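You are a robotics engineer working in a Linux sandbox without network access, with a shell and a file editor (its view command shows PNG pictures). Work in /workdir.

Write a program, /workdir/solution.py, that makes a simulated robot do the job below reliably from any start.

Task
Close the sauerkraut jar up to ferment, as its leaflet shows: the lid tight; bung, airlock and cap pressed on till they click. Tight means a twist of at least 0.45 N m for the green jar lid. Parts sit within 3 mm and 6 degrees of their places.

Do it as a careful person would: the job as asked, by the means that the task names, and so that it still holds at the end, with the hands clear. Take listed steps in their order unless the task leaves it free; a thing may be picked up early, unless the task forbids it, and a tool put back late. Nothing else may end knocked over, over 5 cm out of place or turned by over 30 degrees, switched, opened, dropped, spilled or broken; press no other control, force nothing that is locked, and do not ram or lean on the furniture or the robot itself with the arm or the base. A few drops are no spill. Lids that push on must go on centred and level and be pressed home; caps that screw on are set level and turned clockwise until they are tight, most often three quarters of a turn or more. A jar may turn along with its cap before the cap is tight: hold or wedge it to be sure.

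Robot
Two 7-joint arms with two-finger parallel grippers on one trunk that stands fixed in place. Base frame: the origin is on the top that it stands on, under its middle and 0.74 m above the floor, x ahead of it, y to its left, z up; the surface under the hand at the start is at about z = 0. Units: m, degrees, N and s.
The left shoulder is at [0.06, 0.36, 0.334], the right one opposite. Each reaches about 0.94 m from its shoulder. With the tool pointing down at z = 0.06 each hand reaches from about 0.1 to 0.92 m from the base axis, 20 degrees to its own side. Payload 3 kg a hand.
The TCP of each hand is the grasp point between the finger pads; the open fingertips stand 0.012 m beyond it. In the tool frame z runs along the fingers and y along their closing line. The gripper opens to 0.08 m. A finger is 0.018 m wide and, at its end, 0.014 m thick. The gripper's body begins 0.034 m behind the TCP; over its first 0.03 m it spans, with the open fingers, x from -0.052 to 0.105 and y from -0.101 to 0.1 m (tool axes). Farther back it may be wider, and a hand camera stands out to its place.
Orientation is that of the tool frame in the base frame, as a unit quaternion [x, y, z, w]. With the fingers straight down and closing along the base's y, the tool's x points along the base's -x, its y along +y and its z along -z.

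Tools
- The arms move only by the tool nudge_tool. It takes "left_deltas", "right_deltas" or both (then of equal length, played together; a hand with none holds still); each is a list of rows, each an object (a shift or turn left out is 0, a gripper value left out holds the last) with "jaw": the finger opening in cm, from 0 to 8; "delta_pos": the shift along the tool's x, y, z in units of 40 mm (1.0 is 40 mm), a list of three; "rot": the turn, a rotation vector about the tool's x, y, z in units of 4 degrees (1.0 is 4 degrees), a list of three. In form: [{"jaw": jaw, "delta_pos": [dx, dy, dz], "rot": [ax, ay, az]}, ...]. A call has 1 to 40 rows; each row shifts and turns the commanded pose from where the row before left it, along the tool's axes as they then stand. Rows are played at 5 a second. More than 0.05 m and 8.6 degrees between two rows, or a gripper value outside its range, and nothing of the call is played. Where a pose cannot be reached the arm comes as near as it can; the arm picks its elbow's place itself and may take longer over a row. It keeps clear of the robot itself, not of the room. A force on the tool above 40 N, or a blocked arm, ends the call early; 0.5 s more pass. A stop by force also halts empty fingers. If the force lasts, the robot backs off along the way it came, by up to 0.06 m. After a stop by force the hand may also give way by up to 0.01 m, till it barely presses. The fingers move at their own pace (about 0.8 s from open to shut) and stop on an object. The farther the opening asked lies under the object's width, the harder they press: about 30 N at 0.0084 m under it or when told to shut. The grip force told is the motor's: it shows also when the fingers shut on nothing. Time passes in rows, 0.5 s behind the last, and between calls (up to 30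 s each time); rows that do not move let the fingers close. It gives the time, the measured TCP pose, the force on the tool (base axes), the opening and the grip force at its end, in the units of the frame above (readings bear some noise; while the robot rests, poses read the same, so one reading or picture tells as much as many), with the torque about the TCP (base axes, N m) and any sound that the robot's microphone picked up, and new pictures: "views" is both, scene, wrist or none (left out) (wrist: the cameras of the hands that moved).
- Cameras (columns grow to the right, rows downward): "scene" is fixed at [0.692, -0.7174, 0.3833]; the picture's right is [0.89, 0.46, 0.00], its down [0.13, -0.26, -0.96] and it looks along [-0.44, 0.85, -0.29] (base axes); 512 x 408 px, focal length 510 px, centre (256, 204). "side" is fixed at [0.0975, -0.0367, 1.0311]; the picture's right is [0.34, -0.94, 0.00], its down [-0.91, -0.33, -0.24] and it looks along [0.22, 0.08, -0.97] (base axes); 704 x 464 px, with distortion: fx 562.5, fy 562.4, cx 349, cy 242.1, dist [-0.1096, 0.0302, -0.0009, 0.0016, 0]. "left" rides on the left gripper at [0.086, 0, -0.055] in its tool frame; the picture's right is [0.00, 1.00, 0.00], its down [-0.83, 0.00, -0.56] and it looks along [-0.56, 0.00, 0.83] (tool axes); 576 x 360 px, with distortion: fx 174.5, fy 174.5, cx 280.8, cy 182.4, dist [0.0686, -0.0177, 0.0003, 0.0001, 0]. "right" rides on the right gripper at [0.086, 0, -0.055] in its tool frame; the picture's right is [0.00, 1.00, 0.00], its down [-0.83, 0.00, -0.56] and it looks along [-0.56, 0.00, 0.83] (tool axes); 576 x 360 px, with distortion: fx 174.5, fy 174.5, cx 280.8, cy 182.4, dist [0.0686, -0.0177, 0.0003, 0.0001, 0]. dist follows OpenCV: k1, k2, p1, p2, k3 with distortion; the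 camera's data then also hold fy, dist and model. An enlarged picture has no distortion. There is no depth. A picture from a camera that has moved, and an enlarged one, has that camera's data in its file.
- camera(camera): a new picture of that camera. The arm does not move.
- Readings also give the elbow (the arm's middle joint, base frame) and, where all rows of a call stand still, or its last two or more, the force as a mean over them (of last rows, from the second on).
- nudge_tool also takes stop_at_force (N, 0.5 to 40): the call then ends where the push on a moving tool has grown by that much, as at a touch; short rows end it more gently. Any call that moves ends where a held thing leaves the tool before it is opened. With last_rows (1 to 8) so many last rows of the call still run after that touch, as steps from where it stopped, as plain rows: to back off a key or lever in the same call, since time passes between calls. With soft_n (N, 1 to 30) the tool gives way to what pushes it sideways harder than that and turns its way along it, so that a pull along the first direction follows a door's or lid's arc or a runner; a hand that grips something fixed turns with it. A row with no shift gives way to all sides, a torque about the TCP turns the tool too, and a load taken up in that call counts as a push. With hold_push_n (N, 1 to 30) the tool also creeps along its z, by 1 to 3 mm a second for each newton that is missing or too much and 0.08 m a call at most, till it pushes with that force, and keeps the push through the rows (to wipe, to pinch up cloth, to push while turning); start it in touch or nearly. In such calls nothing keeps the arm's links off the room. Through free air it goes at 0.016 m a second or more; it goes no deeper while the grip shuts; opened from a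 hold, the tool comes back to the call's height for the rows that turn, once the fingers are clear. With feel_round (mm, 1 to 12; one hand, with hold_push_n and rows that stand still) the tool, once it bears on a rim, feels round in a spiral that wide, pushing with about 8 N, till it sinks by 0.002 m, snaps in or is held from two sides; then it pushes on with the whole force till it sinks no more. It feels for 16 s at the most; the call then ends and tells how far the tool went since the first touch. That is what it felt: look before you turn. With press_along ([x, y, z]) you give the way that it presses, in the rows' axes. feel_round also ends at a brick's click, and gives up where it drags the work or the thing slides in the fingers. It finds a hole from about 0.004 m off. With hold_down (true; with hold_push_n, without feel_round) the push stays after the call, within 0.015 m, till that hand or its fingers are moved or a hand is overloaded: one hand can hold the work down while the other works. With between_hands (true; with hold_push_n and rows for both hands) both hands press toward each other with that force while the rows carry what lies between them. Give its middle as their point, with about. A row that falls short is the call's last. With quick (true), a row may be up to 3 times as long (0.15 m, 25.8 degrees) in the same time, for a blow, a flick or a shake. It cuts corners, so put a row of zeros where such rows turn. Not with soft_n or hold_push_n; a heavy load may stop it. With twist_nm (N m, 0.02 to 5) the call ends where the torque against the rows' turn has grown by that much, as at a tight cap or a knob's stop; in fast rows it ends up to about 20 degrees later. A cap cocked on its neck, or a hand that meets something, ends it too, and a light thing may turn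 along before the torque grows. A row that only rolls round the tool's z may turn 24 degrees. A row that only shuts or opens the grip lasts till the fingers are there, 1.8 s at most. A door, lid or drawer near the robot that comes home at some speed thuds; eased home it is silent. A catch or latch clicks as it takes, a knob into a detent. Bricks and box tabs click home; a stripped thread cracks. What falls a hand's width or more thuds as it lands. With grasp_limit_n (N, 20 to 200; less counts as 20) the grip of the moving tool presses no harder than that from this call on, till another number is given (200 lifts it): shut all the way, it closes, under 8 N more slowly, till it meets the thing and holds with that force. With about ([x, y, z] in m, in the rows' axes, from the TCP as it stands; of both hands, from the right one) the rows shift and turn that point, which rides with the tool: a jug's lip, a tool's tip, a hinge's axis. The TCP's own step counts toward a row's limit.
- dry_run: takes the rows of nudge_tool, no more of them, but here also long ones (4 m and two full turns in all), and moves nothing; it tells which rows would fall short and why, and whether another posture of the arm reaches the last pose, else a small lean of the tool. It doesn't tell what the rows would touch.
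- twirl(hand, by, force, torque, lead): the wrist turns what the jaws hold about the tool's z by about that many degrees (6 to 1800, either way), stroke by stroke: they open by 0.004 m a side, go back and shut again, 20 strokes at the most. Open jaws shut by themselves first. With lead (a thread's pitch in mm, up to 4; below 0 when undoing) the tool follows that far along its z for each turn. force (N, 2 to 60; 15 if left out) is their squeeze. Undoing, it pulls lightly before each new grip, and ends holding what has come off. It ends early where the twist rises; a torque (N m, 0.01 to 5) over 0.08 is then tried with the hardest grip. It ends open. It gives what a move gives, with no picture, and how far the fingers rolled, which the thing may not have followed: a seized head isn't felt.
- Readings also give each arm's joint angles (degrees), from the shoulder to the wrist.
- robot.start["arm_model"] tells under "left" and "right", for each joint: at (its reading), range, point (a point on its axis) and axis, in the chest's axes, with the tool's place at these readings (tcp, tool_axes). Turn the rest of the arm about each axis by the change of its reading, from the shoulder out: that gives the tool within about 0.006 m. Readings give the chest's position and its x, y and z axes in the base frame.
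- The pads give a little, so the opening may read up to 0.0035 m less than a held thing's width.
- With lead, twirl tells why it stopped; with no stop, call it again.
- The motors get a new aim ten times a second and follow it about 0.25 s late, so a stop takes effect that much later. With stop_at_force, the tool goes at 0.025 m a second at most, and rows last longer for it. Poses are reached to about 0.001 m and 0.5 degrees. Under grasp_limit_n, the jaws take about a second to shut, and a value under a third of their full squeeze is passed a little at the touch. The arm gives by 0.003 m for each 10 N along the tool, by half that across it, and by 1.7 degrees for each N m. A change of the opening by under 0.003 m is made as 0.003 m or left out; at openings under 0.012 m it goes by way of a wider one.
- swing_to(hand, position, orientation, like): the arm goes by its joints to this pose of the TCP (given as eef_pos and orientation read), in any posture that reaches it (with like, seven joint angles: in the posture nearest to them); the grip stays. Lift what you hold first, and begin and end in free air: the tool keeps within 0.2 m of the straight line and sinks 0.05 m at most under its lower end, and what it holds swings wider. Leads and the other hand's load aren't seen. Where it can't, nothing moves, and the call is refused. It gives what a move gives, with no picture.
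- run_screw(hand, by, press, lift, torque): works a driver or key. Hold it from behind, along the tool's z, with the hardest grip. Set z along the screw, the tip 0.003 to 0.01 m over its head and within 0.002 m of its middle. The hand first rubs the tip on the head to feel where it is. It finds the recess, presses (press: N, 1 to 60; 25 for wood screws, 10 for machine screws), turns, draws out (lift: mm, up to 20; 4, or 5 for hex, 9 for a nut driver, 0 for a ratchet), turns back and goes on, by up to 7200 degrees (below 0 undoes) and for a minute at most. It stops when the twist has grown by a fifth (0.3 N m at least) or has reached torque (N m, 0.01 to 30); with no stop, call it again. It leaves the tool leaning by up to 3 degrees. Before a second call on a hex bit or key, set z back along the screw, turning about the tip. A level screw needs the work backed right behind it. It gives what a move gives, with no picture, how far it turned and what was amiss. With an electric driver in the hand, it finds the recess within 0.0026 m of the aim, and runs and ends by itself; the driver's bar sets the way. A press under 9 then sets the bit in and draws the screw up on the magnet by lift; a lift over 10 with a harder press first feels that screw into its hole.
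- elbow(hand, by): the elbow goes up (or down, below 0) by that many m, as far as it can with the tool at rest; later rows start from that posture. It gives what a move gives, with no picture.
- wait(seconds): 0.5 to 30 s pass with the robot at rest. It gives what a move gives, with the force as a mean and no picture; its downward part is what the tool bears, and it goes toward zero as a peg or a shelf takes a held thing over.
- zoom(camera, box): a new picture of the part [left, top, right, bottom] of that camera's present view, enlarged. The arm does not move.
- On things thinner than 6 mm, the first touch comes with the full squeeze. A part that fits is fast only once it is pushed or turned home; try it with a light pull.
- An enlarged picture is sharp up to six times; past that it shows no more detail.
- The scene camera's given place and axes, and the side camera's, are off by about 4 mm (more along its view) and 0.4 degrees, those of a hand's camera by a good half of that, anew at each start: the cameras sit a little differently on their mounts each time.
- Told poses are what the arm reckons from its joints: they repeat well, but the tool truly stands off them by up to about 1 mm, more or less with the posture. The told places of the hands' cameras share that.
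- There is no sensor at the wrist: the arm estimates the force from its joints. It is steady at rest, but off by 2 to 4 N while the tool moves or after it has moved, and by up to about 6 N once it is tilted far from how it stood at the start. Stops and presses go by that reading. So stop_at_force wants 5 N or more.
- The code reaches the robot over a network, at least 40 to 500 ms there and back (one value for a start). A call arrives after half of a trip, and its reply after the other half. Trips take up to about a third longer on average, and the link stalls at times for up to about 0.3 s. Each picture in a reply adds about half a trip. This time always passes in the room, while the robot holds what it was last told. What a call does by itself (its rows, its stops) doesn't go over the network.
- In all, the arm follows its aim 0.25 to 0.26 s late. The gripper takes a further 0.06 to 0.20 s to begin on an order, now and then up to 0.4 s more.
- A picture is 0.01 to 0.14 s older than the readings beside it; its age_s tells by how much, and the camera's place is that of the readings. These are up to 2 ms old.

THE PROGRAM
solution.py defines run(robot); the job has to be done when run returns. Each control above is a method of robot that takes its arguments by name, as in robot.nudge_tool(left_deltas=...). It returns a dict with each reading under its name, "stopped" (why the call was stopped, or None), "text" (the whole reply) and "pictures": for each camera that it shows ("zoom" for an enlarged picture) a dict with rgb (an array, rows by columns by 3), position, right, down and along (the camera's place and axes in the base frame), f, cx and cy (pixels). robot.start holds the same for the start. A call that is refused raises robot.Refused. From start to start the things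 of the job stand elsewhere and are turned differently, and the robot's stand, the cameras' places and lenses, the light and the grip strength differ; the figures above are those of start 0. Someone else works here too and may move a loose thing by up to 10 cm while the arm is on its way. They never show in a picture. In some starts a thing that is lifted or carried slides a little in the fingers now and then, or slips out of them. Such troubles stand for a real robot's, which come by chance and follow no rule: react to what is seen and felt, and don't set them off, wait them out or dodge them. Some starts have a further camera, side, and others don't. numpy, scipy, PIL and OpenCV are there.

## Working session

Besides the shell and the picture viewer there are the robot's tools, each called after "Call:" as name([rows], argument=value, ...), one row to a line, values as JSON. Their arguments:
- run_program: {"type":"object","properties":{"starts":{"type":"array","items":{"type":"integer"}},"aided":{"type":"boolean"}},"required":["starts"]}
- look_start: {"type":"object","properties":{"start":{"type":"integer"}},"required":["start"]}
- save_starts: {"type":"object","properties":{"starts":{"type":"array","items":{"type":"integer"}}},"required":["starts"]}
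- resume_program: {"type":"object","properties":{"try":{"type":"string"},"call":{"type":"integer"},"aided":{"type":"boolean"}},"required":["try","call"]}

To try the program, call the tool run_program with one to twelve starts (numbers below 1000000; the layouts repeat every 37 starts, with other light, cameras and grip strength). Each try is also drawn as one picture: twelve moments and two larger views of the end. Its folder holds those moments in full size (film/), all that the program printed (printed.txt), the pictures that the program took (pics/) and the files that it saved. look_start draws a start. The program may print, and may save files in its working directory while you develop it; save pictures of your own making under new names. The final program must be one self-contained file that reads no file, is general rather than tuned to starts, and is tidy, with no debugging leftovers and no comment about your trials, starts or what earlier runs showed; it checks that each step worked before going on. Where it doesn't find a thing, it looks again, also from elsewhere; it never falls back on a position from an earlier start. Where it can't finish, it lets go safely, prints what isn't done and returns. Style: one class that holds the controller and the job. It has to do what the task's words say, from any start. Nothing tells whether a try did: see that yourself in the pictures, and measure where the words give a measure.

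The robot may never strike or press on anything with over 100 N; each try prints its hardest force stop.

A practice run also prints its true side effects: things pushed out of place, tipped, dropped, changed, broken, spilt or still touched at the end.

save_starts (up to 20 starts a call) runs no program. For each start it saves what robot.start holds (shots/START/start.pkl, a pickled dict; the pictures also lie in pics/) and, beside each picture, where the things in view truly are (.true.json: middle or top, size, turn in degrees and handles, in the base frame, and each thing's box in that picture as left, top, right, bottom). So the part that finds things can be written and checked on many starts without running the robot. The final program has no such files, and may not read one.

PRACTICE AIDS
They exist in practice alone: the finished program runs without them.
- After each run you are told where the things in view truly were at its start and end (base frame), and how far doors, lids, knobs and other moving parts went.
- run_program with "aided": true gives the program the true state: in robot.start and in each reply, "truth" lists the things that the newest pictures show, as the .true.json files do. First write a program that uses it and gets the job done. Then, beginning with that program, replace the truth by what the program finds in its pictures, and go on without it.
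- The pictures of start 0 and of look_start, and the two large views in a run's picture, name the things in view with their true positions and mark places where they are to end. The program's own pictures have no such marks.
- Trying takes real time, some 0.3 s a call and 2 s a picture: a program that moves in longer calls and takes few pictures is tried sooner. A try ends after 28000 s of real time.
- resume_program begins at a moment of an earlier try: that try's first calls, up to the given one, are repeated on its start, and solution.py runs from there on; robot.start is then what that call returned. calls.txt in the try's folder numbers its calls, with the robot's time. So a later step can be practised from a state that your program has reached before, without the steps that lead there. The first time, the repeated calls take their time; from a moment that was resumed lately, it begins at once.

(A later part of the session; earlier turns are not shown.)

```bash
cd /workdir && ls && cat mk.sh && wc -l src/* && cat src/a_head.py src/b_arm.py src/c_shapes.py
```

```text
ba.pkl
ba.py
dev
fake.py
lg
m.png
m2.png
mk.sh
mkres.py
mont.py
ov.py
pics
pl.sh
rec.py
runs
shots
show.py
solution.py
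src
src_old1
start0
t1.py
t10.py
t11.py
t12.py
t13.py
t14.py
t15.py
t16.py
t17.py
t18.py
t19.py
t2.py
t3.py
t4.py
t5.py
t6.py
t7.py
t8.py
t9.py
vis.py
#!/bin/bash
# mk.sh [extra dev files]: builds solution.py
cd /workdir; cat src/[a-z]_*.py "$@" > solution.py; python -c "import ast;ast.parse(open('solution.py').read())"
   73 src/a_head.py
  119 src/b_arm.py
  137 src/c_shapes.py
  171 src/d_see.py
  254 src/e_move.py
  223 src/f_find.py
  355 src/g_job.py
 1332 total
"""Closes a sauerkraut jar up to ferment, in the order that its leaflet shows.

The things are found with the hand cameras, by fitting their known shapes to the edges in the
pictures. Grips and arm postures are chosen against a model of all that stands on the table.
Poses are 4 x 4 matrices in the base frame; a part's z axis points up when it is in its place.
Lengths are in metres, except in the tables of shapes (mm); angles are in degrees.
"""
from types import SimpleNamespace

import cv2
import numpy as np
from scipy.sparse.csgraph import dijkstra
from scipy.spatial import ConvexHull
from scipy.spatial.distance import cdist
from scipy.spatial.transform import Rotation

X, Y, Z = np.eye(3)


def unit(vector):
    return vector / (np.linalg.norm(vector, axis=-1, keepdims=True) + 1e-12)


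def shift(offset):
    """The pose, or stack of poses, that shifts by offset."""
    offset = np.asarray(offset, float)
    pose = np.tile(np.eye(4), offset.shape[:-1] + (1, 1))
    pose[..., :3, 3] = offset
    return pose


def turn(axis, degrees):
    """The pose, or stack of poses, that turns about axis."""
    vector = np.radians(np.asarray(degrees, float))[..., None] * axis
    pose = shift(np.zeros_like(vector))
    pose[..., :3, :3] = Rotation.from_rotvec(vector.reshape(-1, 3)).as_matrix().reshape(
        vector.shape + (3,))
    return pose


def turn_of(pose):
    """A pose's rotation vector in degrees."""
    return Rotation.from_matrix(pose[..., :3, :3]).as_rotvec(degrees=True)


def angle_between(first, second):
    return np.degrees(np.arccos(np.clip((unit(first) * unit(second)).sum(-1), -1, 1)))


def swivel(first, second):
    """The smallest turn that takes one direction to another."""
    return turn(unit(np.cross(first, second) + 1e-9 * X), angle_between(first, second))


def carry(pose, points):
    """Points given in a pose's frame, in the frame that the pose is given in."""
    return points @ np.swapaxes(pose[..., :3, :3], -1, -2) + pose[..., None, :3, 3]


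def local(pose, points):
    return (points - pose[:3, 3]) @ np.linalg.inv(pose[:3, :3]).T


def grid(*values):
    """All combinations of the values, as one flat array for each."""
    return [column.ravel() for column in np.meshgrid(*values, indexing='ij')]


def beads(start, end, count):
    """A row of spheres (x, y, z, radius) in mm."""
    return list(np.linspace(start, end, count))


# The arms.
HANDS = ('left', 'right')
OTHER = {'left': 'right', 'right': 'left'}
SHOULDER = {'left': np.array([0.06, 0.36, 0.334]), 'right': np.array([0.06, -0.36, 0.334])}
JOINT_SIGN = {'left': np.array([-1, 1, -1, -1, -1, -1, -1]),
              'right': np.array([1, 1, 1, -1, 1, -1, 1])}
JOINT_ZERO = np.array([0, 0, 0, 0, 0, 180, 0])
JOINT_LOW = np.array([-164, -99, -164, 6, -164, -33, -209])
JOINT_HIGH = np.array([164, 99, 164, 174, 164, 179, 119])
EASY_POSTURE = np.array([25, 0, 0, 130, 0, 55, -45])
EASY_RANGE = np.array([120, 90, 90, 150, 110, 110, 250])
PARKED = np.array([-65, -20, 0, 135, 0, 65, -45])
UPPER_ARM, FOREARM, ELBOW_OFFSET, WRIST_OFFSET, TOOL_LENGTH = 0.316, 0.384, 0.0825, 0.088, 0.207
LINKS = [shift(X * across) @ turn(X, twist) @ shift(Z * along) for across, twist, along in (
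    (0, 0, 0), (0, -90, 0), (0, 90, UPPER_ARM), (ELBOW_OFFSET, 90, 0),
    (-ELBOW_OFFSET, -90, FOREARM), (0, 90, 0), (WRIST_OFFSET, 90, 0))]
FLANGE = shift(Z * TOOL_LENGTH) @ turn(Z, 180)
POINTING_DOWN = turn(Y, 180)
CAMERA = shift([0.086, 0, -0.055]) @ turn(Y, -34.17) @ turn(Z, 90)

# The robot as spheres (x, y, z, radius). A finger is given from its pad's face.
FINGER = np.array(
    [(x, y, z, 2) for x in (-7, 0, 7) for y in (2, 12) for z in (10, 3, -4)]
    + [(0, 12, -14, 10), (0, 16, -26, 11)]) / 1000
PALM = np.array(
    beads((0, -84, -56, 25), (0, 84, -56, 25), 9) + beads((0, -74, -86, 35), (0, 74, -86, 35), 6)
    + [(-39, 0, -54, 21), (-39, 0, -70, 21), (93, 0, -66, 25), (70, 0, -78, 15), (50, 0, -87, 15),
       (0, 0, -125, 50), (0, 0, -160, 52), (48, 48, -125, 26), (48, -48, -125, 26)]) / 1000
LIMBS = {link: np.array(spheres) / 1000 for link, spheres in {
    2: beads((0, 0, -190, 70), (0, 0, -70, 70), 3) + [(82, 45, 0, 70), (82, -45, 0, 70)],
    4: beads((0, 0, -300, 72), (0, 0, -210, 72), 2) + beads((0, 65, -150, 50), (0, 75, -70, 45), 2)
    + [(0, 55, 0, 70)],
    5: [(0, 0, 0, 65), (88, 30, 0, 62), (88, -10, 0, 60)]}.items()}
COLUMN = np.array(
    beads((0, 0, -190, 80), (0, 0, -70, 75), 3)
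    + [(0, 0, 0, 115), (-10, 0, -290, 100), (-80, 0, -290, 100)]) / 1000
MAST = np.array(
    beads((10, 0, 100, 45), (-150, 0, 860, 45), 16) + beads((-70, 0, 90, 60), (70, 0, 90, 60), 3)
    + [(0, 0, 30, 60)]) / 1000
# Corners of a finger's dark pad, and the boxes of a finger and the palm that hide a camera's view.
PAD = [(9, 9.4, 9.1), (9, 8.8, -5.7), (-9, 8.2, -5.5), (9, 2, 9.1), (9, 2, -5.7), (-9, 2, -5.5)]
BLINDS = [((-10, 10), (-1.5, 15), (-6, 13)), ((-11.5, 11.5), (7, 28), (-22, -5)),
          ((-11.5, 11.5), (11, 28), (-40, -20)), ((-24, 24), (-50, 100), (-45, -33))]


def arm_frames(hand, joints):
    """The frames of the seven joints and of the tool, for each row of joint angles."""
    frame, frames = shift(SHOULDER[hand]), []
    for link, angle in zip(LINKS, (np.atleast_2d(joints) * JOINT_SIGN[hand] + JOINT_ZERO).T):
        frame = frame @ link @ turn(Z, angle)
        frames.append(frame)
    return np.stack(frames + [frame @ FLANGE], 1)


def arm_postures(hand, tools, last_joint):
    """The four postures that reach each tool pose with the last joint as given; else nan."""
    def dot(first, second):
        return (first * second).sum(-1, keepdims=True)

    q7 = np.radians(last_joint * JOINT_SIGN[hand][6])[..., None]
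    x7, y7, z7 = -tools[..., :3, 0], -tools[..., :3, 1], tools[..., :3, 2]
    x6 = np.cos(q7) * x7 - np.sin(q7) * y7
    span = SHOULDER[hand] - tools[..., :3, 3] + TOOL_LENGTH * z7 + WRIST_OFFSET * x6
    upper, fore = np.hypot(UPPER_ARM, ELBOW_OFFSET), np.hypot(FOREARM, ELBOW_OFFSET)
    postures = []
    with np.errstate(invalid='ignore', divide='ignore'):
        q4 = (np.arccos((upper ** 2 + fore ** 2 - dot(span, span)) / (2 * upper * fore)) - np.pi
              - np.arctan2(ELBOW_OFFSET, UPPER_ARM) - np.arctan2(ELBOW_OFFSET, FOREARM))
        across = ELBOW_OFFSET * (1 - np.cos(q4)) - UPPER_ARM * np.sin(q4)
        along = ELBOW_OFFSET * np.sin(q4) - UPPER_ARM * np.cos(q4) - FOREARM
        a, b = dot(span, x6), -dot(span, z7)
        for wrist in (1, -1):
            q6 = np.arctan2(a, b) + wrist * np.arccos(along / np.hypot(a, b))
            q6 = (q6 + 0.5) % (2 * np.pi) - 0.5
            z5, x5 = np.sin(q6) * x6 - np.cos(q6) * z7, np.cos(q6) * x6 + np.sin(q6) * z7
            x4 = (span - along * z5) / across
            z4 = np.cross(x4, z5)
            q5 = np.arctan2(-dot(x5, z4), dot(x5, x4))
            x3, z3 = np.cos(q4) * x4 - np.sin(q4) * z5, np.sin(q4) * x4 + np.cos(q4) * z5
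            for side in (1, -1):
                q1 = np.arctan2(side * z3[..., 1:2], side * z3[..., :1])
                q2 = side * np.arccos(np.clip(z3[..., 2:], -1, 1))
                q3 = np.arctan2(-side * z4[..., 2:], -side * x3[..., 2:])
                postures.append(np.concatenate(np.broadcast_arrays(q1, q2, q3, q4, q5, q6, q7), -1))
    return (np.degrees(np.stack(postures, -2)) - JOINT_ZERO) * JOINT_SIGN[hand]


def follow(hand, joints, tools):
    """The postures that reach the tool poses from these with the least motion, and the misses."""
    for _ in range(5):
        frames = arm_frames(hand, joints)
        axes = frames[:, :7, :3, 2] * JOINT_SIGN[hand][:, None]
        effects = np.dstack([np.cross(axes, frames[:, 7:, :3, 3] - frames[:, :7, :3, 3]), axes / 5])
        miss = np.c_[tools[:, :3, 3] - frames[:, 7, :3, 3],
                     np.radians(turn_of(tools @ np.linalg.inv(frames[:, 7]))) / 5]
        gram = np.swapaxes(effects, 1, 2) @ effects + 1e-4 * np.eye(6)
        joints = joints + np.degrees(effects @ np.linalg.solve(gram, miss[..., None]))[..., 0]
    return joints, np.linalg.norm(miss, axis=1)


def strain(joints):
    """What speaks against a posture: joints near their ends, or far from their easy angles."""
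    spare = np.minimum(joints - JOINT_LOW, JOINT_HIGH - joints)
    costs = (4 / np.maximum(spare, 1) + ((joints - EASY_POSTURE) / EASY_RANGE) ** 2).sum(-1)
    return np.where(spare.min(-1) > 3, costs, np.inf)


def hand_spheres(opening):
    finger = FINGER + [0, opening / 2, 0, 0]
    return np.vstack([finger, finger * [1, -1, 1, 1], PALM])


def arm_spheres(frames):
    """Middles and radii of the spheres that make up an arm, from the upper arm to the palm."""
    links = {**LIMBS, 7: PALM}
    middles = [carry(frames[:, link], spheres[:, :3]) for link, spheres in links.items()]
    return np.concatenate(middles, 1), np.vstack(list(links.values()))[:, 3]


# The things. A colour is told against the table's wood, as logarithms of the brightness and of
# red and blue over green.
CELL, RIM = 0.00025, 0.012
WOOD, DARK_WOOD = (0, 0, 0), (-0.43, 0.04, 0.15)
PAPER, GLARE = (0.32, -0.17, 0.31), (0.8, -0.2, 0.38)
TONES = np.array([[1 / 3, 1 / 3, 1 / 3], [1, -1, 0], [0, -1, 1]])
BOARD = 0.009


def ring(radii, height, count=16):
    """Points on level circles, the circles along the last but one axis."""
    radii, height = np.broadcast_arrays(np.atleast_1d(radii), height)
    return carry(turn(Z, np.arange(count) * 360 / count), np.c_[radii, 0 * radii, height])


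def turned(colour, profile, coloured=None):
    """A solid of revolution from its (radius, height) profile, and that of its coloured part."""
    profile, coloured = np.array(profile) / 1000, np.array(coloured or profile) / 1000
    (bore, _), (radius, height) = profile.min(0), profile.max(0)
    mask = np.zeros((int((height + 2 * RIM) / CELL), int((radius + RIM) / CELL)), np.uint8)
    cv2.fillPoly(mask, [np.int32((profile + [0, RIM]) / CELL * 16)], 1, shift=4)
    outside, inside = (cv2.distanceTransform(part, cv2.DIST_L2, 5) for part in (1 - mask, mask))
    hull = ConvexHull(np.vstack([profile, profile * [-1, 1]]) - [0, height / 2])
    rests = [(np.degrees(np.arctan2(abs(across), -along)), -offset)
             for (across, along, offset), ends in zip(hull.equations, hull.points[hull.simplices])
             if across > -1e-6 and np.linalg.norm(ends[0] - ends[1]) > 0.009]
    rests.sort(key=lambda rest: (1 < rest[0] < 179, rest[0]))
    if radius > height:
        rests.append((np.degrees(np.arcsin(BOARD / radius)), height / 2))
    reach, level = np.hypot(radius, height / 2), height * 0.6
    return SimpleNamespace(
        colour=colour, profile=profile, coloured=coloured, radius=radius, height=height, reach=reach,
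        middle=Z * height / 2, table=(outside - inside) * CELL, rests=rests,
        spacing=max((radius - bore) / 5, 0.003), yaws=[0],
        within=ring(bore + (radius - bore) * np.array([0.35, 0.7]), level).reshape(-1, 3),
        around=ring(reach + np.array([0.004, 0.01]), level).reshape(-1, 3))


def block(colour, face, planes, yaws):
    """A convex body: the corners of the face that shows, and its planes (normal, offset)."""
    face, planes = np.array(face) / 1000, np.array(planes, float)
    middle = face.mean(0)
    outline = np.linspace(face, np.roll(face, 1, 0), 6, endpoint=False).reshape(-1, 3) - middle
    return SimpleNamespace(
        colour=colour, face=face, reach=np.linalg.norm(face[0] - middle), middle=middle, table=None,
        normals=unit(planes[:, :3]), offsets=planes[:, 3] / 1000, spacing=0.012, yaws=yaws,
        within=middle + 0.86 * outline, around=middle + 1.14 * outline)


def board(half):
    return block(DARK_WOOD, [(half, half, 9), (-half, half, 9), (-half, -half, 9), (half, -half, 9)],
                 [(*normal, half) for normal in (X, -X, Y, -Y)] + [(*Z, 9)], np.arange(0, 90, 6))


def distance(shape, points):
    """How far points, given in a shape's frame, lie outside it."""
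    if shape.table is None:
        return (points @ shape.normals.T - shape.offsets).max(-1)
    rows, columns = (points[..., 2] + RIM) / CELL, np.hypot(points[..., 0], points[..., 1]) / CELL
    row = np.clip(rows, 0, shape.table.shape[0] - 1)
    column = np.minimum(columns, shape.table.shape[1] - 1)
    near = shape.table[(row + 0.5).astype(int), (column + 0.5).astype(int)]
    return near + np.hypot(rows - row, columns - column) * CELL


SHAPES = {
    'leaflet': block(PAPER, [(-96.5, -210, 3), (-96.5, 210, 3), (55, 210, 265), (55, -210, 265)],
                     [(-262, 0, 151.5, 85), (*X, 97), (*Y, 210), (*-Y, 210), (*Z, 265)],
                     np.arange(-60, 61, 5)),
    'jar': turned((0.05, -0.18, -0.03), [
        (0, 0), (54, 0), (54, 89.4), (46, 98.6), (46, 118), (42, 118), (42, 98.6), (49.6, 89.4),
        (49.6, 79.5), (0, 79.5)], [(0, 56), (49.6, 56), (49.6, 79.5), (0, 79.5)]),
    'lid': turned((-0.3, -0.52, 0.08), [
        (47.5, 0), (50.4, 0), (50.4, 21.9), (23.6, 21.9), (23.6, 37), (8.8, 37), (8.8, 18), (47.5, 18)]),
    'seal': turned((-0.1, 0.43, -0.19), [
        (37.4, 0), (41.6, 0), (41.6, 7), (45.9, 7), (45.9, 12), (37.4, 12)]),
    'guard': turned((0.52, -0.21, 0.33), [(0, 0), (39, 0), (39, 4), (6, 4), (6, 31), (3.5, 35), (0, 35)]),
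    'weight': turned((0, -0.37, 0.5), [(6.9, 0), (34, 0), (34, 11), (13, 11), (13, 28.5), (6.9, 28.5)]),
    'cap': turned((-0.43, 0.7, 0.23), [(18.5, 0), (21, 0), (21, 13), (0, 13), (0, 10), (18.5, 10)]),
    'bell': turned((-0.1, -0.05, -0.59), [(8.5, 0), (10.5, 0), (10.5, 35), (0, 35), (0, 33), (8.5, 33)]),
    'bung': turned((-0.98, -0.15, 0.32), [
        (4.9, 0), (7.2, 0), (8.6, 2.7), (8.6, 13), (12.9, 13), (12.9, 25), (6, 25), (4.9, 23)]),
    'body': turned((0.22, -0.25, 0.4), [
        (0, 0), (3, 0), (4.3, 2), (4.3, 20), (11, 20), (17.9, 24.8), (17.9, 75), (16, 75), (16, 26),
        (0, 26)]),
    'large board': board(125),
    'small board': board(80),
    'stand': turned(WOOD, [(4.8, 0), (20, 0), (20, 24), (4.8, 24)]),
}


def step(host, seat, loose, holds, squeeze, press_jaws=None):
    """How a part goes on, in mm.

    seat: the height of its foot over its host's foot when it is home.
    loose: how much higher it stands when the hand has set it on.
    holds: where it can be pinched, as (way off the axis, width, lowest level, highest level).
    press_jaws: for a push fit, the opening with which both fingertips stand on its top."""
    return SimpleNamespace(host=host, seat=seat / 1000, loose=loose / 1000,
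                           holds=np.array(holds) / 1000, squeeze=squeeze / 1000, press_jaws=press_jaws and press_jaws / 1000)


STEPS = {
    'guard': step('jar', 80, 0, [(0, 12, 6, 33)], 10),
    'weight': step('guard', 4, 0, [(0, 26, 12, 28.5), (0, 68, 0, 11)], 12),
    'seal': step('jar', 111, 5, [(41.6, 8.5, 0, 12), (-41.6, 8.5, 0, 12)], 10, 72),
    'lid': step('jar', 105, 7.5, [(0, 47.2, 22, 37)], 12),
    'bung': step('lid', 24, 10, [(0, 25.8, 13, 25)], 8, 4),
    'body': step('bung', 5, 8.5, [(0, 35.8, 26, 75)], 4, 20),
    'bell': step('body', 30, 21, [(0, 21, 0, 35)], 4),
    'cap': step('body', 66, 1.5, [(0, 42, 0, 13)], 4, 12),
}
SPINS = turn(Z, np.arange(0, 360, 15))
BLIND = 0.35
PITCH, THREAD, STROKE = 0.005, 530, 36
WEDGES = np.array([shift([0.05, 0, height]) @ POINTING_DOWN @ turn(Y, lean) @ turn(Z, roll)
                   for height in (0.045, 0.06, 0.075) for lean in (45, 55, 65) for roll in (0, 180)])
LOOKOUTS = [('right', 0.38, -0.15), ('left', 0.34, 0.28), ('right', 0.3, 0.05), ('right', 0.3, -0.42),
            ('left', 0.3, 0.52), ('right', 0.55, -0.38), ('left', 0.55, 0.45), ('left', 0.45, 0)]


def grips_on(name, off_axis, width, low, high):
    """Tool poses, in a part's frame, at which the pads cover enough of a hold; and their costs."""
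    shape = SHAPES[name]
    level, side, tilt = grid(np.arange(low - 0.008, high + 0.008, max((high - low) / 14, 0.001)),
                             np.arange(-2, 3) * 0.003, np.arange(-165, 181, 15))
    grips = shift(np.c_[side, off_axis + 0 * side, level]) @ POINTING_DOWN @ turn(Y, tilt)
    line = carry(np.linalg.inv(grips), np.linspace([0, off_axis, low], [0, off_axis, high], 100))
    covered = (np.abs(line[..., ::2] - [0, 0.0035]) < 0.0085).all(-1).mean(1) * (high - low)
    spheres = hand_spheres(width + 0.002)
    free = (distance(shape, carry(grips, spheres[:, :3])) > spheres[:, 3]).all(1)
    good = free & (covered > 0.007)
    costs = (0.006 / (np.maximum(covered, 0.007) - 0.004) + 80 * np.abs(side)
             + 4 * (tilt % 90 > 0) + 1.5 * (tilt > 20))
    return grips[good], tilt[good], costs[good]
```

```bash
cd /workdir && cat src/d_see.py src/e_move.py
```

```text
# Pictures.
def project(view, points):
    """Pixels and depths of points."""
    points = local(view.eye, points)
    depth = np.maximum(points[..., 2], 0.005)
    return points[..., :2] / depth[..., None] * view.focal + view.centre, depth


def rays(view, pixels):
    flat = (pixels - view.centre) / view.focal
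    return np.insert(flat, 2, 1, -1) @ view.eye[:3, :3].T


def sample(image, pixels):
    """An image's values at a table of pixels; zero outside it."""
    return cv2.remap(image, np.float32(pixels), None, cv2.INTER_LINEAR)


def likeness(view, wood, colour):
    """For each pixel, from -1 to 1: whether it has this colour rather than a background's."""
    def tones_of(rgb):
        logs = np.log((np.minimum(rgb, 255) + 10) / (wood + 10))
        return np.float32(logs @ TONES.T)

    def odds(typical):
        spread = 0.03 + 0.16 * np.abs(typical)
        spread = np.float32([0.2, *np.maximum(spread[1:], 0.7 * spread[1:].max())])
        usual = np.vstack([np.add(typical, np.outer([-0.3, 0, 0.3, 0.55], X)),
                           np.average([typical, GLARE], 0, (3, 1))])
        shown = tones_of((wood + 10) * np.exp(usual @ np.linalg.inv(TONES).T) - 10)
        return sum((1 + (((tones - tone) / spread) ** 2).sum(-1) / 6) ** -4 for tone in shown) / 2

    tones = tones_of(shrink(view.rgb))
    backgrounds = {WOOD: 1, DARK_WOOD: 1, PAPER: shrink(view.paper)}
    rivals = sum(share * odds(rival) for rival, share in backgrounds.items() if rival != colour)
    like = 2 / (1 + (rivals + 0.04) / odds(colour)) - 1
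    return cv2.resize(np.float32(like), view.free.shape[::-1]) * view.free


def shrink(image):
    return cv2.resize(image, None, fx=0.5, fy=0.5, interpolation=cv2.INTER_AREA)


def silhouette(view, shape, pose):
    """The pixels that a thing's colour covers."""
    if shape.table is None:
        patches = [project(view, carry(pose, shape.face))[0]]
    else:
        mesh = project(view, carry(pose, ring(*shape.coloured.T, 20)))[0]
        patches = np.stack([np.roll(mesh, corner, (0, 1))
                            for corner in ((0, 0), (0, 1), (1, 1), (1, 0))], 2).reshape(-1, 4, 2)
    mask = np.zeros(view.free.shape, np.uint8)
    for patch in np.int32(np.clip(patches, -9999, 9999)):
        cv2.fillConvexPoly(mask, patch, 1)
    return np.float32(mask)


def slide(view, clues, marks, middle, reach):
    """How far to shift a thing, on its level, so that its marks lie best on a picture's clues."""
    pixel, depth = project(view, middle)
    pad = int(min(reach * view.focal / depth, 160) / 2) + 1
    sums = cv2.matchTemplate(np.pad(clues, ((pad, pad), (pad, pad), (0, 0))), marks, cv2.TM_CCORR)
    ray = rays(view, pixel + 2 * (np.array(cv2.minMaxLoc(sums)[3]) - pad))
    eye = view.eye[:3, 3]
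    return sums.max(), shift(eye + ray * (middle - eye)[2] / min(ray[2], -0.05) - middle)


def edge_field(rgb):
    """Strength and direction of the colour edges, as a vector at twice the normal's angle."""
    smooth = cv2.GaussianBlur(rgb, (0, 0), 1.1)
    level = cv2.GaussianBlur(rgb.mean(-1), (0, 0), 6)[..., None] + 30
    gx, gy = (cv2.Sobel(smooth, -1, *order) / 8 / level for order in ((1, 0), (0, 1)))
    field = np.dstack([(gx * gx - gy * gy).sum(-1), 2 * (gx * gy).sum(-1)])
    return cv2.GaussianBlur(field, (0, 0), 0.8) / 0.015 ** 2


def edge_normals(view, points, tangents):
    """Pixels, depths and normals of edge points, and the normals at twice their angle."""
    pixels, depth = project(view, points)
    nx, ny = (unit(project(view, points + 1e-4 * tangents)[0] - pixels) @ [[0, 1], [-1, 0]]).T
    return pixels, depth, np.c_[nx, ny], np.c_[nx * nx - ny * ny, 2 * nx * ny]


def nearest_edges(view, points, tangents, reach):
    """For points on a model's edges: the picture's edge within reach pixels across each.

    Gives the way in space in which each point is seen to be off, by how much in metres and in
    pixels, and how clear that edge is."""
    pixels, depth, normals, doubled = edge_normals(view, points, tangents)
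    steps = np.arange(-reach - 1, reach + 2)
    field = sample(view.field, pixels[:, None] + steps[:, None] * normals[:, None])
    strength = np.sqrt(np.maximum((field * doubled[:, None]).sum(-1), 0))
    before, here, after = strength[:, :-2], strength[:, 1:-1], strength[:, 2:]
    clear = ((here >= before) & (here > after)) * here / (here + 1)
    best = np.arange(len(points)), (clear * np.exp(-(steps[1:-1] / reach) ** 2)).argmax(1)
    between = (after - before)[best] / np.maximum(2 * (2 * here - before - after)[best], 1e-6)
    offsets = steps[1:-1][best[1]] + np.clip(between, -0.5, 0.5)
    lean = -(normals * (pixels - view.centre)).sum(1) / view.focal
    ways = np.c_[normals, lean] @ view.eye[:3, :3].T
    return ways, offsets * depth / view.focal, offsets, clear[best]


def wire_edges(segments, count=20):
    """Points and tangents along straight edges."""
    points = np.linspace(segments[:, 0], segments[:, 1], count + 2, axis=1)[:, 1:-1]
    return points.reshape(-1, 3), np.repeat(unit(segments[:, 1] - segments[:, 0]), count, 0)


def round_edges(shape, eye):
    """Points and tangents on the rims and flanks of a solid that are seen from eye."""
    spacing = max(shape.radius, shape.height / 2) / 12
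    points, tangents = [], []
    for (r, z), (next_r, next_z) in zip(shape.profile, np.roll(shape.profile, -1, 0)):
        around = np.linspace(0, 2 * np.pi, int(2 * np.pi * r / spacing), endpoint=False)
        points.append(np.c_[r * np.cos(around), r * np.sin(around), z + 0 * around])
        tangents.append(np.c_[-np.sin(around), np.cos(around), 0 * around])
        if next_z > z:
            graze = (r + (next_r - r) / (next_z - z) * (eye[2] - z)) / (np.hypot(*eye[:2]) + 1e-9)
            for side in (1, -1) if abs(graze) < 1 else ():
                around = np.arctan2(eye[1], eye[0]) + side * np.arccos(graze)
                ends = np.outer([r, next_r], [np.cos(around), np.sin(around), 0])
                ends[:, 2] = z, next_z
                flank = wire_edges(ends[None], int(np.hypot(next_r - r, next_z - z) / spacing))
                points.append(flank[0])
                tangents.append(flank[1])
    points, tangents = np.vstack(points), np.vstack(tangents)
    steps = np.linspace(0.15, 1, 45) ** 2 * np.hypot(2 * shape.radius, shape.height)
    sights = points[:, None] + steps[:, None] * unit(eye - points)[:, None]
    seen = distance(shape, sights).min(1) > -1.2 * CELL
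    return points[seen], tangents[seen]


def pad_edges(opening):
    """The edges of the dark finger pads that a hand's own camera sees."""
    corners = np.array(PAD) / 1000 + opening / 2 * Y
    one = corners[[[0, 1], [1, 2], [0, 3], [1, 4], [2, 5]]]
    return wire_edges(np.vstack([one, one * [1, -1, 1]]), 12)


def fit_edges(view, edges, guess, middle, slack, reaches, axes=np.eye(3)):
    """Moves a model from its guessed pose till its edges lie on the picture's.

    edges(pose) gives the points and tangents that show. slack tells how far the model's middle
    may be off along the axes, and how far it may be turned about them. Gives the pose, and how
    well the picture bears out each point."""
    pose, frame = guess, np.kron(np.eye(2), axes.T)
    stiffness = frame.T @ np.diag(np.r_[slack[:3], np.radians(slack[3:])] ** -2.0) @ frame
    for reach in reaches:
        points, tangents = edges(pose)
        if len(points) < 12:
            return pose, np.zeros(1)
        for _ in range(3):
            pivot = carry(pose, middle[None])[0]
            strayed = np.r_[pivot - carry(guess, middle[None])[0],
                            np.radians(turn_of(pose @ np.linalg.inv(guess)))]
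            ways, misses, offsets, clear = nearest_edges(view, points, tangents, reach)
            rows = np.c_[ways, np.cross(points - pivot, ways)]
            pixel = np.linalg.norm(pivot - view.eye[:3, 3]) / view.focal
            step = np.zeros(6)
            for _ in range(3):
                left = (misses - rows @ step) / pixel / max(reach / 2.5, 0.8)
                weights = clear / (1 + left ** 2) ** 2 * 60 / len(points) / (pixel ** 2 + 1e-4 ** 2)
                step = np.linalg.solve(rows.T * weights @ rows + stiffness,
                                       rows.T * weights @ misses - stiffness @ strayed)
            move = (shift(pivot + step[:3]) @ turn(unit(step[3:]), np.degrees(np.linalg.norm(step[3:])))
                    @ shift(-pivot))
            pose, points, tangents = move @ pose, carry(move, points), tangents @ move[:3, :3].T
    offsets, clear = nearest_edges(view, points, tangents, 2)[2:]
    return pose, np.minimum(clear * 2, 1) * np.exp(-(offsets / 2) ** 2)


class Fermenter:
    """The controller and the job."""

    class Trouble(Exception):
        """A step did not work."""

    def __init__(self, robot):
        self.robot = robot
        self.reading = robot.start
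        self.lens = dict(robot.start['pictures'])
        self.camera = {hand: CAMERA for hand in HANDS}
        self.wood = {}
        self.poses = {}
        self.stack = []
        self.load = None
        self.unseen_height = 0.27
        self.settled = True
        self.clicked = False
        self.thread_left = THREAD
        self.random = np.random.default_rng(0)

    # ----- Readings and plain moves -----

    def call(self, control, **arguments):
        self.reading = getattr(self.robot, control)(**arguments)
        self.settled = control == 'wait'
        self.clicked |= any(sound in self.reading['text'] for sound in ('snap', 'click'))
        return self.reading

    def tool(self, hand):
        pose = shift(self.reading[f'{hand}_eef_pos'])
        pose[:3, :3] = Rotation.from_quat(self.reading[f'{hand}_orientation']).as_matrix()
        return pose

    def joints(self, hand):
        return np.array(self.reading[f'{hand}_joint angles'])

    def opening(self, hand):
        return self.reading[f'{hand}_opening']

    def force(self, hand):
        return np.array(self.reading[f'{hand}_ft_force'])

    def twist(self, hand):
        return self.reading[f'{hand}_torque'][2]

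    def play(self, hand, rows, **options):
        """Plays rows till their end or a stop; tells whether they were stopped."""
        for first in range(0, len(rows), 40):
            if self.call('nudge_tool', **{f'{hand}_deltas': rows[first:first + 40]},
                         **options)['stopped']:
                return True
        return False

    def rows_to(self, hand, target, step):
        way = np.linalg.inv(self.tool(hand)) @ target
        offset, rotation = way[:3, 3], turn_of(way)
        count = int(max(np.linalg.norm(offset) / step, np.linalg.norm(rotation) / 6)) + 1
        turns = Rotation.from_rotvec(np.outer(np.arange(count), rotation / count), degrees=True)
        return [{'delta_pos': (part / count / 0.04).tolist(), 'rot': (rotation / count / 4).tolist()}
                for part in turns.inv().apply(offset)]

    def glide(self, hand, target, step=0.015, **options):
        """Moves the tool along a straight line; tells whether it was stopped."""
        return self.play(hand, self.rows_to(hand, target, step), **options)

    def set_jaws(self, hand, opening):
        self.play(hand, [{'jaw': float(np.clip(opening * 100, 0, 8))}])

    def lift(self, hand, height):
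        self.glide(hand, shift(Z * height) @ self.tool(hand))

    def bear_on(self, hand, way, newtons):
        """Moves on in small steps till the tool pushes that hard, or something clicks home.

        The arm sags under the load, so the steps give way to what pushes it sideways."""
        for _ in range(16):
            force = self.force(hand)
            missing, sideways = newtons + force @ way, force - (force @ way) * way
            if missing < 1 or self.clicked:
                break
            step = way * np.clip(missing * 0.0002, 0.0008, 0.003) + sideways * 0.00008 * abs(way[2])
            if self.play(hand, [{'delta_pos': (step @ self.tool(hand)[:3, :3] / 0.12).tolist()}] * 3):
                break

    # ----- Room to move in -----

    def gap(self, points, skip=()):
        """How far points are from the table and the things on it."""
        gap = points[..., 2] - self.unseen_height
        low = points[..., 2] < 0.4
        nearest, points = gap[low], points[low]
        for name, pose in self.poses.items():
            if name not in skip:
                nearest = np.minimum(nearest, distance(SHAPES[name], local(pose, points)))
        gap[low] = nearest
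        return gap

    def hand_room(self, tools, opening, skip=()):
        spheres = hand_spheres(opening)
        return (self.gap(carry(tools, spheres[:, :3]), skip) - spheres[:, 3]).min(-1)

    def arm_room(self, hand, frames, other_joints=None):
        """How far an arm keeps from the things and from the robot itself."""
        def between(middles, radii, spheres):
            gaps = cdist(middles.reshape(-1, 3), spheres[:, :3]) - spheres[:, 3]
            return (gaps.min(1).reshape(len(middles), -1) - radii).min(1)

        middles, radii = arm_spheres(frames)
        other = OTHER[hand]
        other_frames = arm_frames(other, self.joints(other) if other_joints is None else other_joints)
        other_middles, other_radii = arm_spheres(other_frames)
        fingers = hand_spheres(self.opening(other))[:-len(PALM)]
        others = np.vstack([MAST, COLUMN + [*SHOULDER[other], 0]]
                           + [np.c_[points, other_radii] for points in other_middles]
                           + [np.c_[carry(tool, fingers[:, :3]), fingers[:, 3]]
                              for tool in other_frames[:, 7]])
        limbs = slice(3, -len(PALM))
        upper_arm = middles[:, :3, None] - middles[:, None, -len(PALM):]
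        return np.min([
            (self.gap(middles[:, limbs]) - radii[limbs]).min(1),
            between(middles, radii, others),
            between(middles[:, 3:], radii[3:], COLUMN + [*SHOULDER[hand], 0]),
            (np.linalg.norm(upper_arm, axis=-1) - radii[0] - radii[-len(PALM):]).min((1, 2))], 0)

    def travel_room(self, hand, joints):
        frames = arm_frames(hand, joints)
        room = np.minimum(self.arm_room(hand, frames),
                          self.hand_room(frames[:, 7], self.opening(hand)))
        if self.load and self.load.hand == hand:
            rings = ring(*SHAPES[self.load.name].profile.T)
            points = carry(frames[:, 7] @ self.load.pose, rings.reshape(-1, 3))
            room = np.minimum(room, self.gap(points).min(-1))
        return room

    def best_posture(self, hand, tracks, costs, other_joints=None):
        """The cheapest of the tracks of tool poses that the arm can follow, clear of everything.

        Gives its cost, its index and the posture at its first pose."""
        index = np.flatnonzero(np.isfinite(costs))
        last_joint = np.arange(JOINT_LOW[6] + 9, JOINT_HIGH[6] - 6, 6.0)
        first = arm_postures(hand, tracks[index, :1], last_joint).reshape(-1, 7)
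        index = np.repeat(index, 4 * len(last_joint))
        costs = costs[index] + np.nan_to_num(np.abs(first - self.joints(hand)).max(1)) / 150
        ranks = costs + strain(first)
        order = np.argsort(ranks)[:np.isfinite(ranks).sum()]
        for begin in range(0, min(len(order), 1500), 150):
            tried = order[begin:begin + 150]
            joints, worst = first[tried], 0
            for tools in np.swapaxes(tracks[index[tried]], 0, 1):
                joints, miss = follow(hand, joints, tools)
                room = self.arm_room(hand, arm_frames(hand, joints), other_joints)
                here = (strain(joints) + (np.abs(joints - first[tried]).max(1) / 60) ** 2
                        + 0.008 / (np.abs(room) + 0.004))
                worst = np.maximum(worst, np.where((room > 0) & (miss < 0.001), here, np.inf))
            totals = costs[tried] + worst
            if np.isfinite(totals).any():
                best = tried[totals.argmin()]
                return totals.min(), index[best], first[best]
        raise self.Trouble(f'the {hand} arm has no posture for this')

    def route(self, hand, goal):
        """Postures between which the arm can swing clear of everything, the goal last."""
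        start = self.joints(hand)
        margin = min(0.014, *self.travel_room(hand, np.array([start, goal]))) - 0.002
        stops = np.linspace(start, goal, 5)
        tools = shift(np.outer([0.04, 0.1, 0.2], Z))[:, None] @ arm_frames(hand, stops)[:, 7]
        raised = arm_postures(hand, tools, stops[:, 6])
        raised = raised[np.abs(raised - stops[:, None]).max(-1) < 70]
        for spread in (8, 20, 40):
            loose = np.repeat(np.vstack([stops, raised]), 3, 0)
            nodes = np.vstack([raised, loose + self.random.normal(0, spread, loose.shape)])
            nodes = nodes[((nodes > JOINT_LOW + 4) & (nodes < JOINT_HIGH - 8)).all(1)]
            nodes = np.vstack([start, goal, nodes[self.travel_room(hand, nodes) > margin + 0.01]])
            lengths, free = cdist(nodes, nodes) + 30, set()
            for _ in range(150):
                before = dijkstra(lengths, indices=0, return_predecessors=True)[1]
                if before[1] < 0:
                    break
                path = [1]
                while path[0]:
                    path.insert(0, before[path[0]])
                for leg in sorted(set(zip(path, path[1:])) - free):
                    ends = nodes[list(leg)]
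                    steps = np.linspace(*ends, int(np.ptp(ends, axis=0).max() / 2) + 2)
                    if self.travel_room(hand, steps).min() < margin:
                        lengths[leg] = lengths[leg[::-1]] = 0
                        break
                    free.add(leg)
                else:
                    return nodes[path[1:]]
        raise self.Trouble(f'the {hand} arm has no free way')

    def swing(self, hand, goal):
        """Goes to a posture by the joints, in shorter legs where a long one is refused."""
        stops, stride = list(self.route(hand, goal)), 70
        for _ in range(60):
            way = stops[0] - self.joints(hand)
            legs = int(np.abs(way).max() / stride) + 1
            joints = self.joints(hand) + way / legs
            tool = arm_frames(hand, joints)[0, 7]
            try:
                self.call('swing_to', hand=hand, position=tool[:3, 3].tolist(),
                          orientation=Rotation.from_matrix(tool[:3, :3]).as_quat().tolist(),
                          like=joints.tolist())
            except self.robot.Refused:
                self.mark('refused %s -> %s' % (self.joints(hand), joints))
                stride = np.abs(way / legs).max() / 2.2
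                if stride < 4:
                    break
                continue
            if self.reading['stopped']:
                raise self.Trouble(self.reading['stopped'])
            stops = stops[legs == 1:]
            if not stops:
                return
        raise self.Trouble(f'the {hand} arm does not swing there')

    def park(self, hand):
        if np.abs(self.joints(hand) - PARKED).max() > 10:
            self.swing(hand, PARKED)

    # ----- Pictures -----

    def eye(self, hand):
        return self.tool(hand) @ self.camera[hand]

    def picture(self, hand, middle, radius):
        """An enlarged picture of what lies within radius of a point."""
        if not self.settled:
            self.call('wait', seconds=0.5)
        lens, eye = self.lens[hand], self.eye(hand)
        size = np.array(lens['rgb'].shape[1::-1])
        points = local(eye, middle) + radius * np.array([X, -X, Y, -Y, Z, -Z])
        rays = np.clip(points[:, :2] / np.maximum(points[:, 2:], 0.01), -1.5, 1.5)
        bend = np.polyval([*lens['dist'][1::-1], 1], np.minimum((rays ** 2).sum(1), 2))
        pixels = np.clip(lens['f'] * rays * bend[:, None] + [lens['cx'], lens['cy']], 0, size)
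        half = size / 2 * np.clip((np.ptp(pixels, axis=0) / size).max(), 1 / 6, 1)
        centre = np.clip((pixels.min(0) + pixels.max(0)) / 2, half, size - half)
        box = [int(round(value)) for value in (*(centre - half), *(centre + half))]
        shot = self.robot.zoom(camera=hand, box=box)['pictures']['zoom']
        return self.view(hand, shot)

    def stand_back(self, hand, middle, span, heights, headings, slants=(5, 22, 38), skip=()):
        """Brings a camera to where it has a free view of a point from about this far."""
        heading, height, slant, far = grid(headings, heights, slants, (1, 1.3))
        sights = shift(middle) @ turn(Z, heading) @ turn(Y, height - 90) @ shift(np.outer(far * span, Z))
        tools = sights @ POINTING_DOWN @ turn(Y, slant) @ shift(-CAMERA[:3, 3])
        line = middle + np.linspace(0.1, 0.8, 12)[:, None] * (sights[:, None, :3, 3] - middle)
        hidden = np.clip(1 - self.gap(line, skip).min(1) / 0.02, 0, 3)
        costs = np.where(self.hand_room(tools, self.opening(hand)) > 0.02, 2 * hidden + 3 * far, np.inf)
        self.park(OTHER[hand])
        self.swing(hand, self.best_posture(hand, tools[:, None], costs)[2])
```

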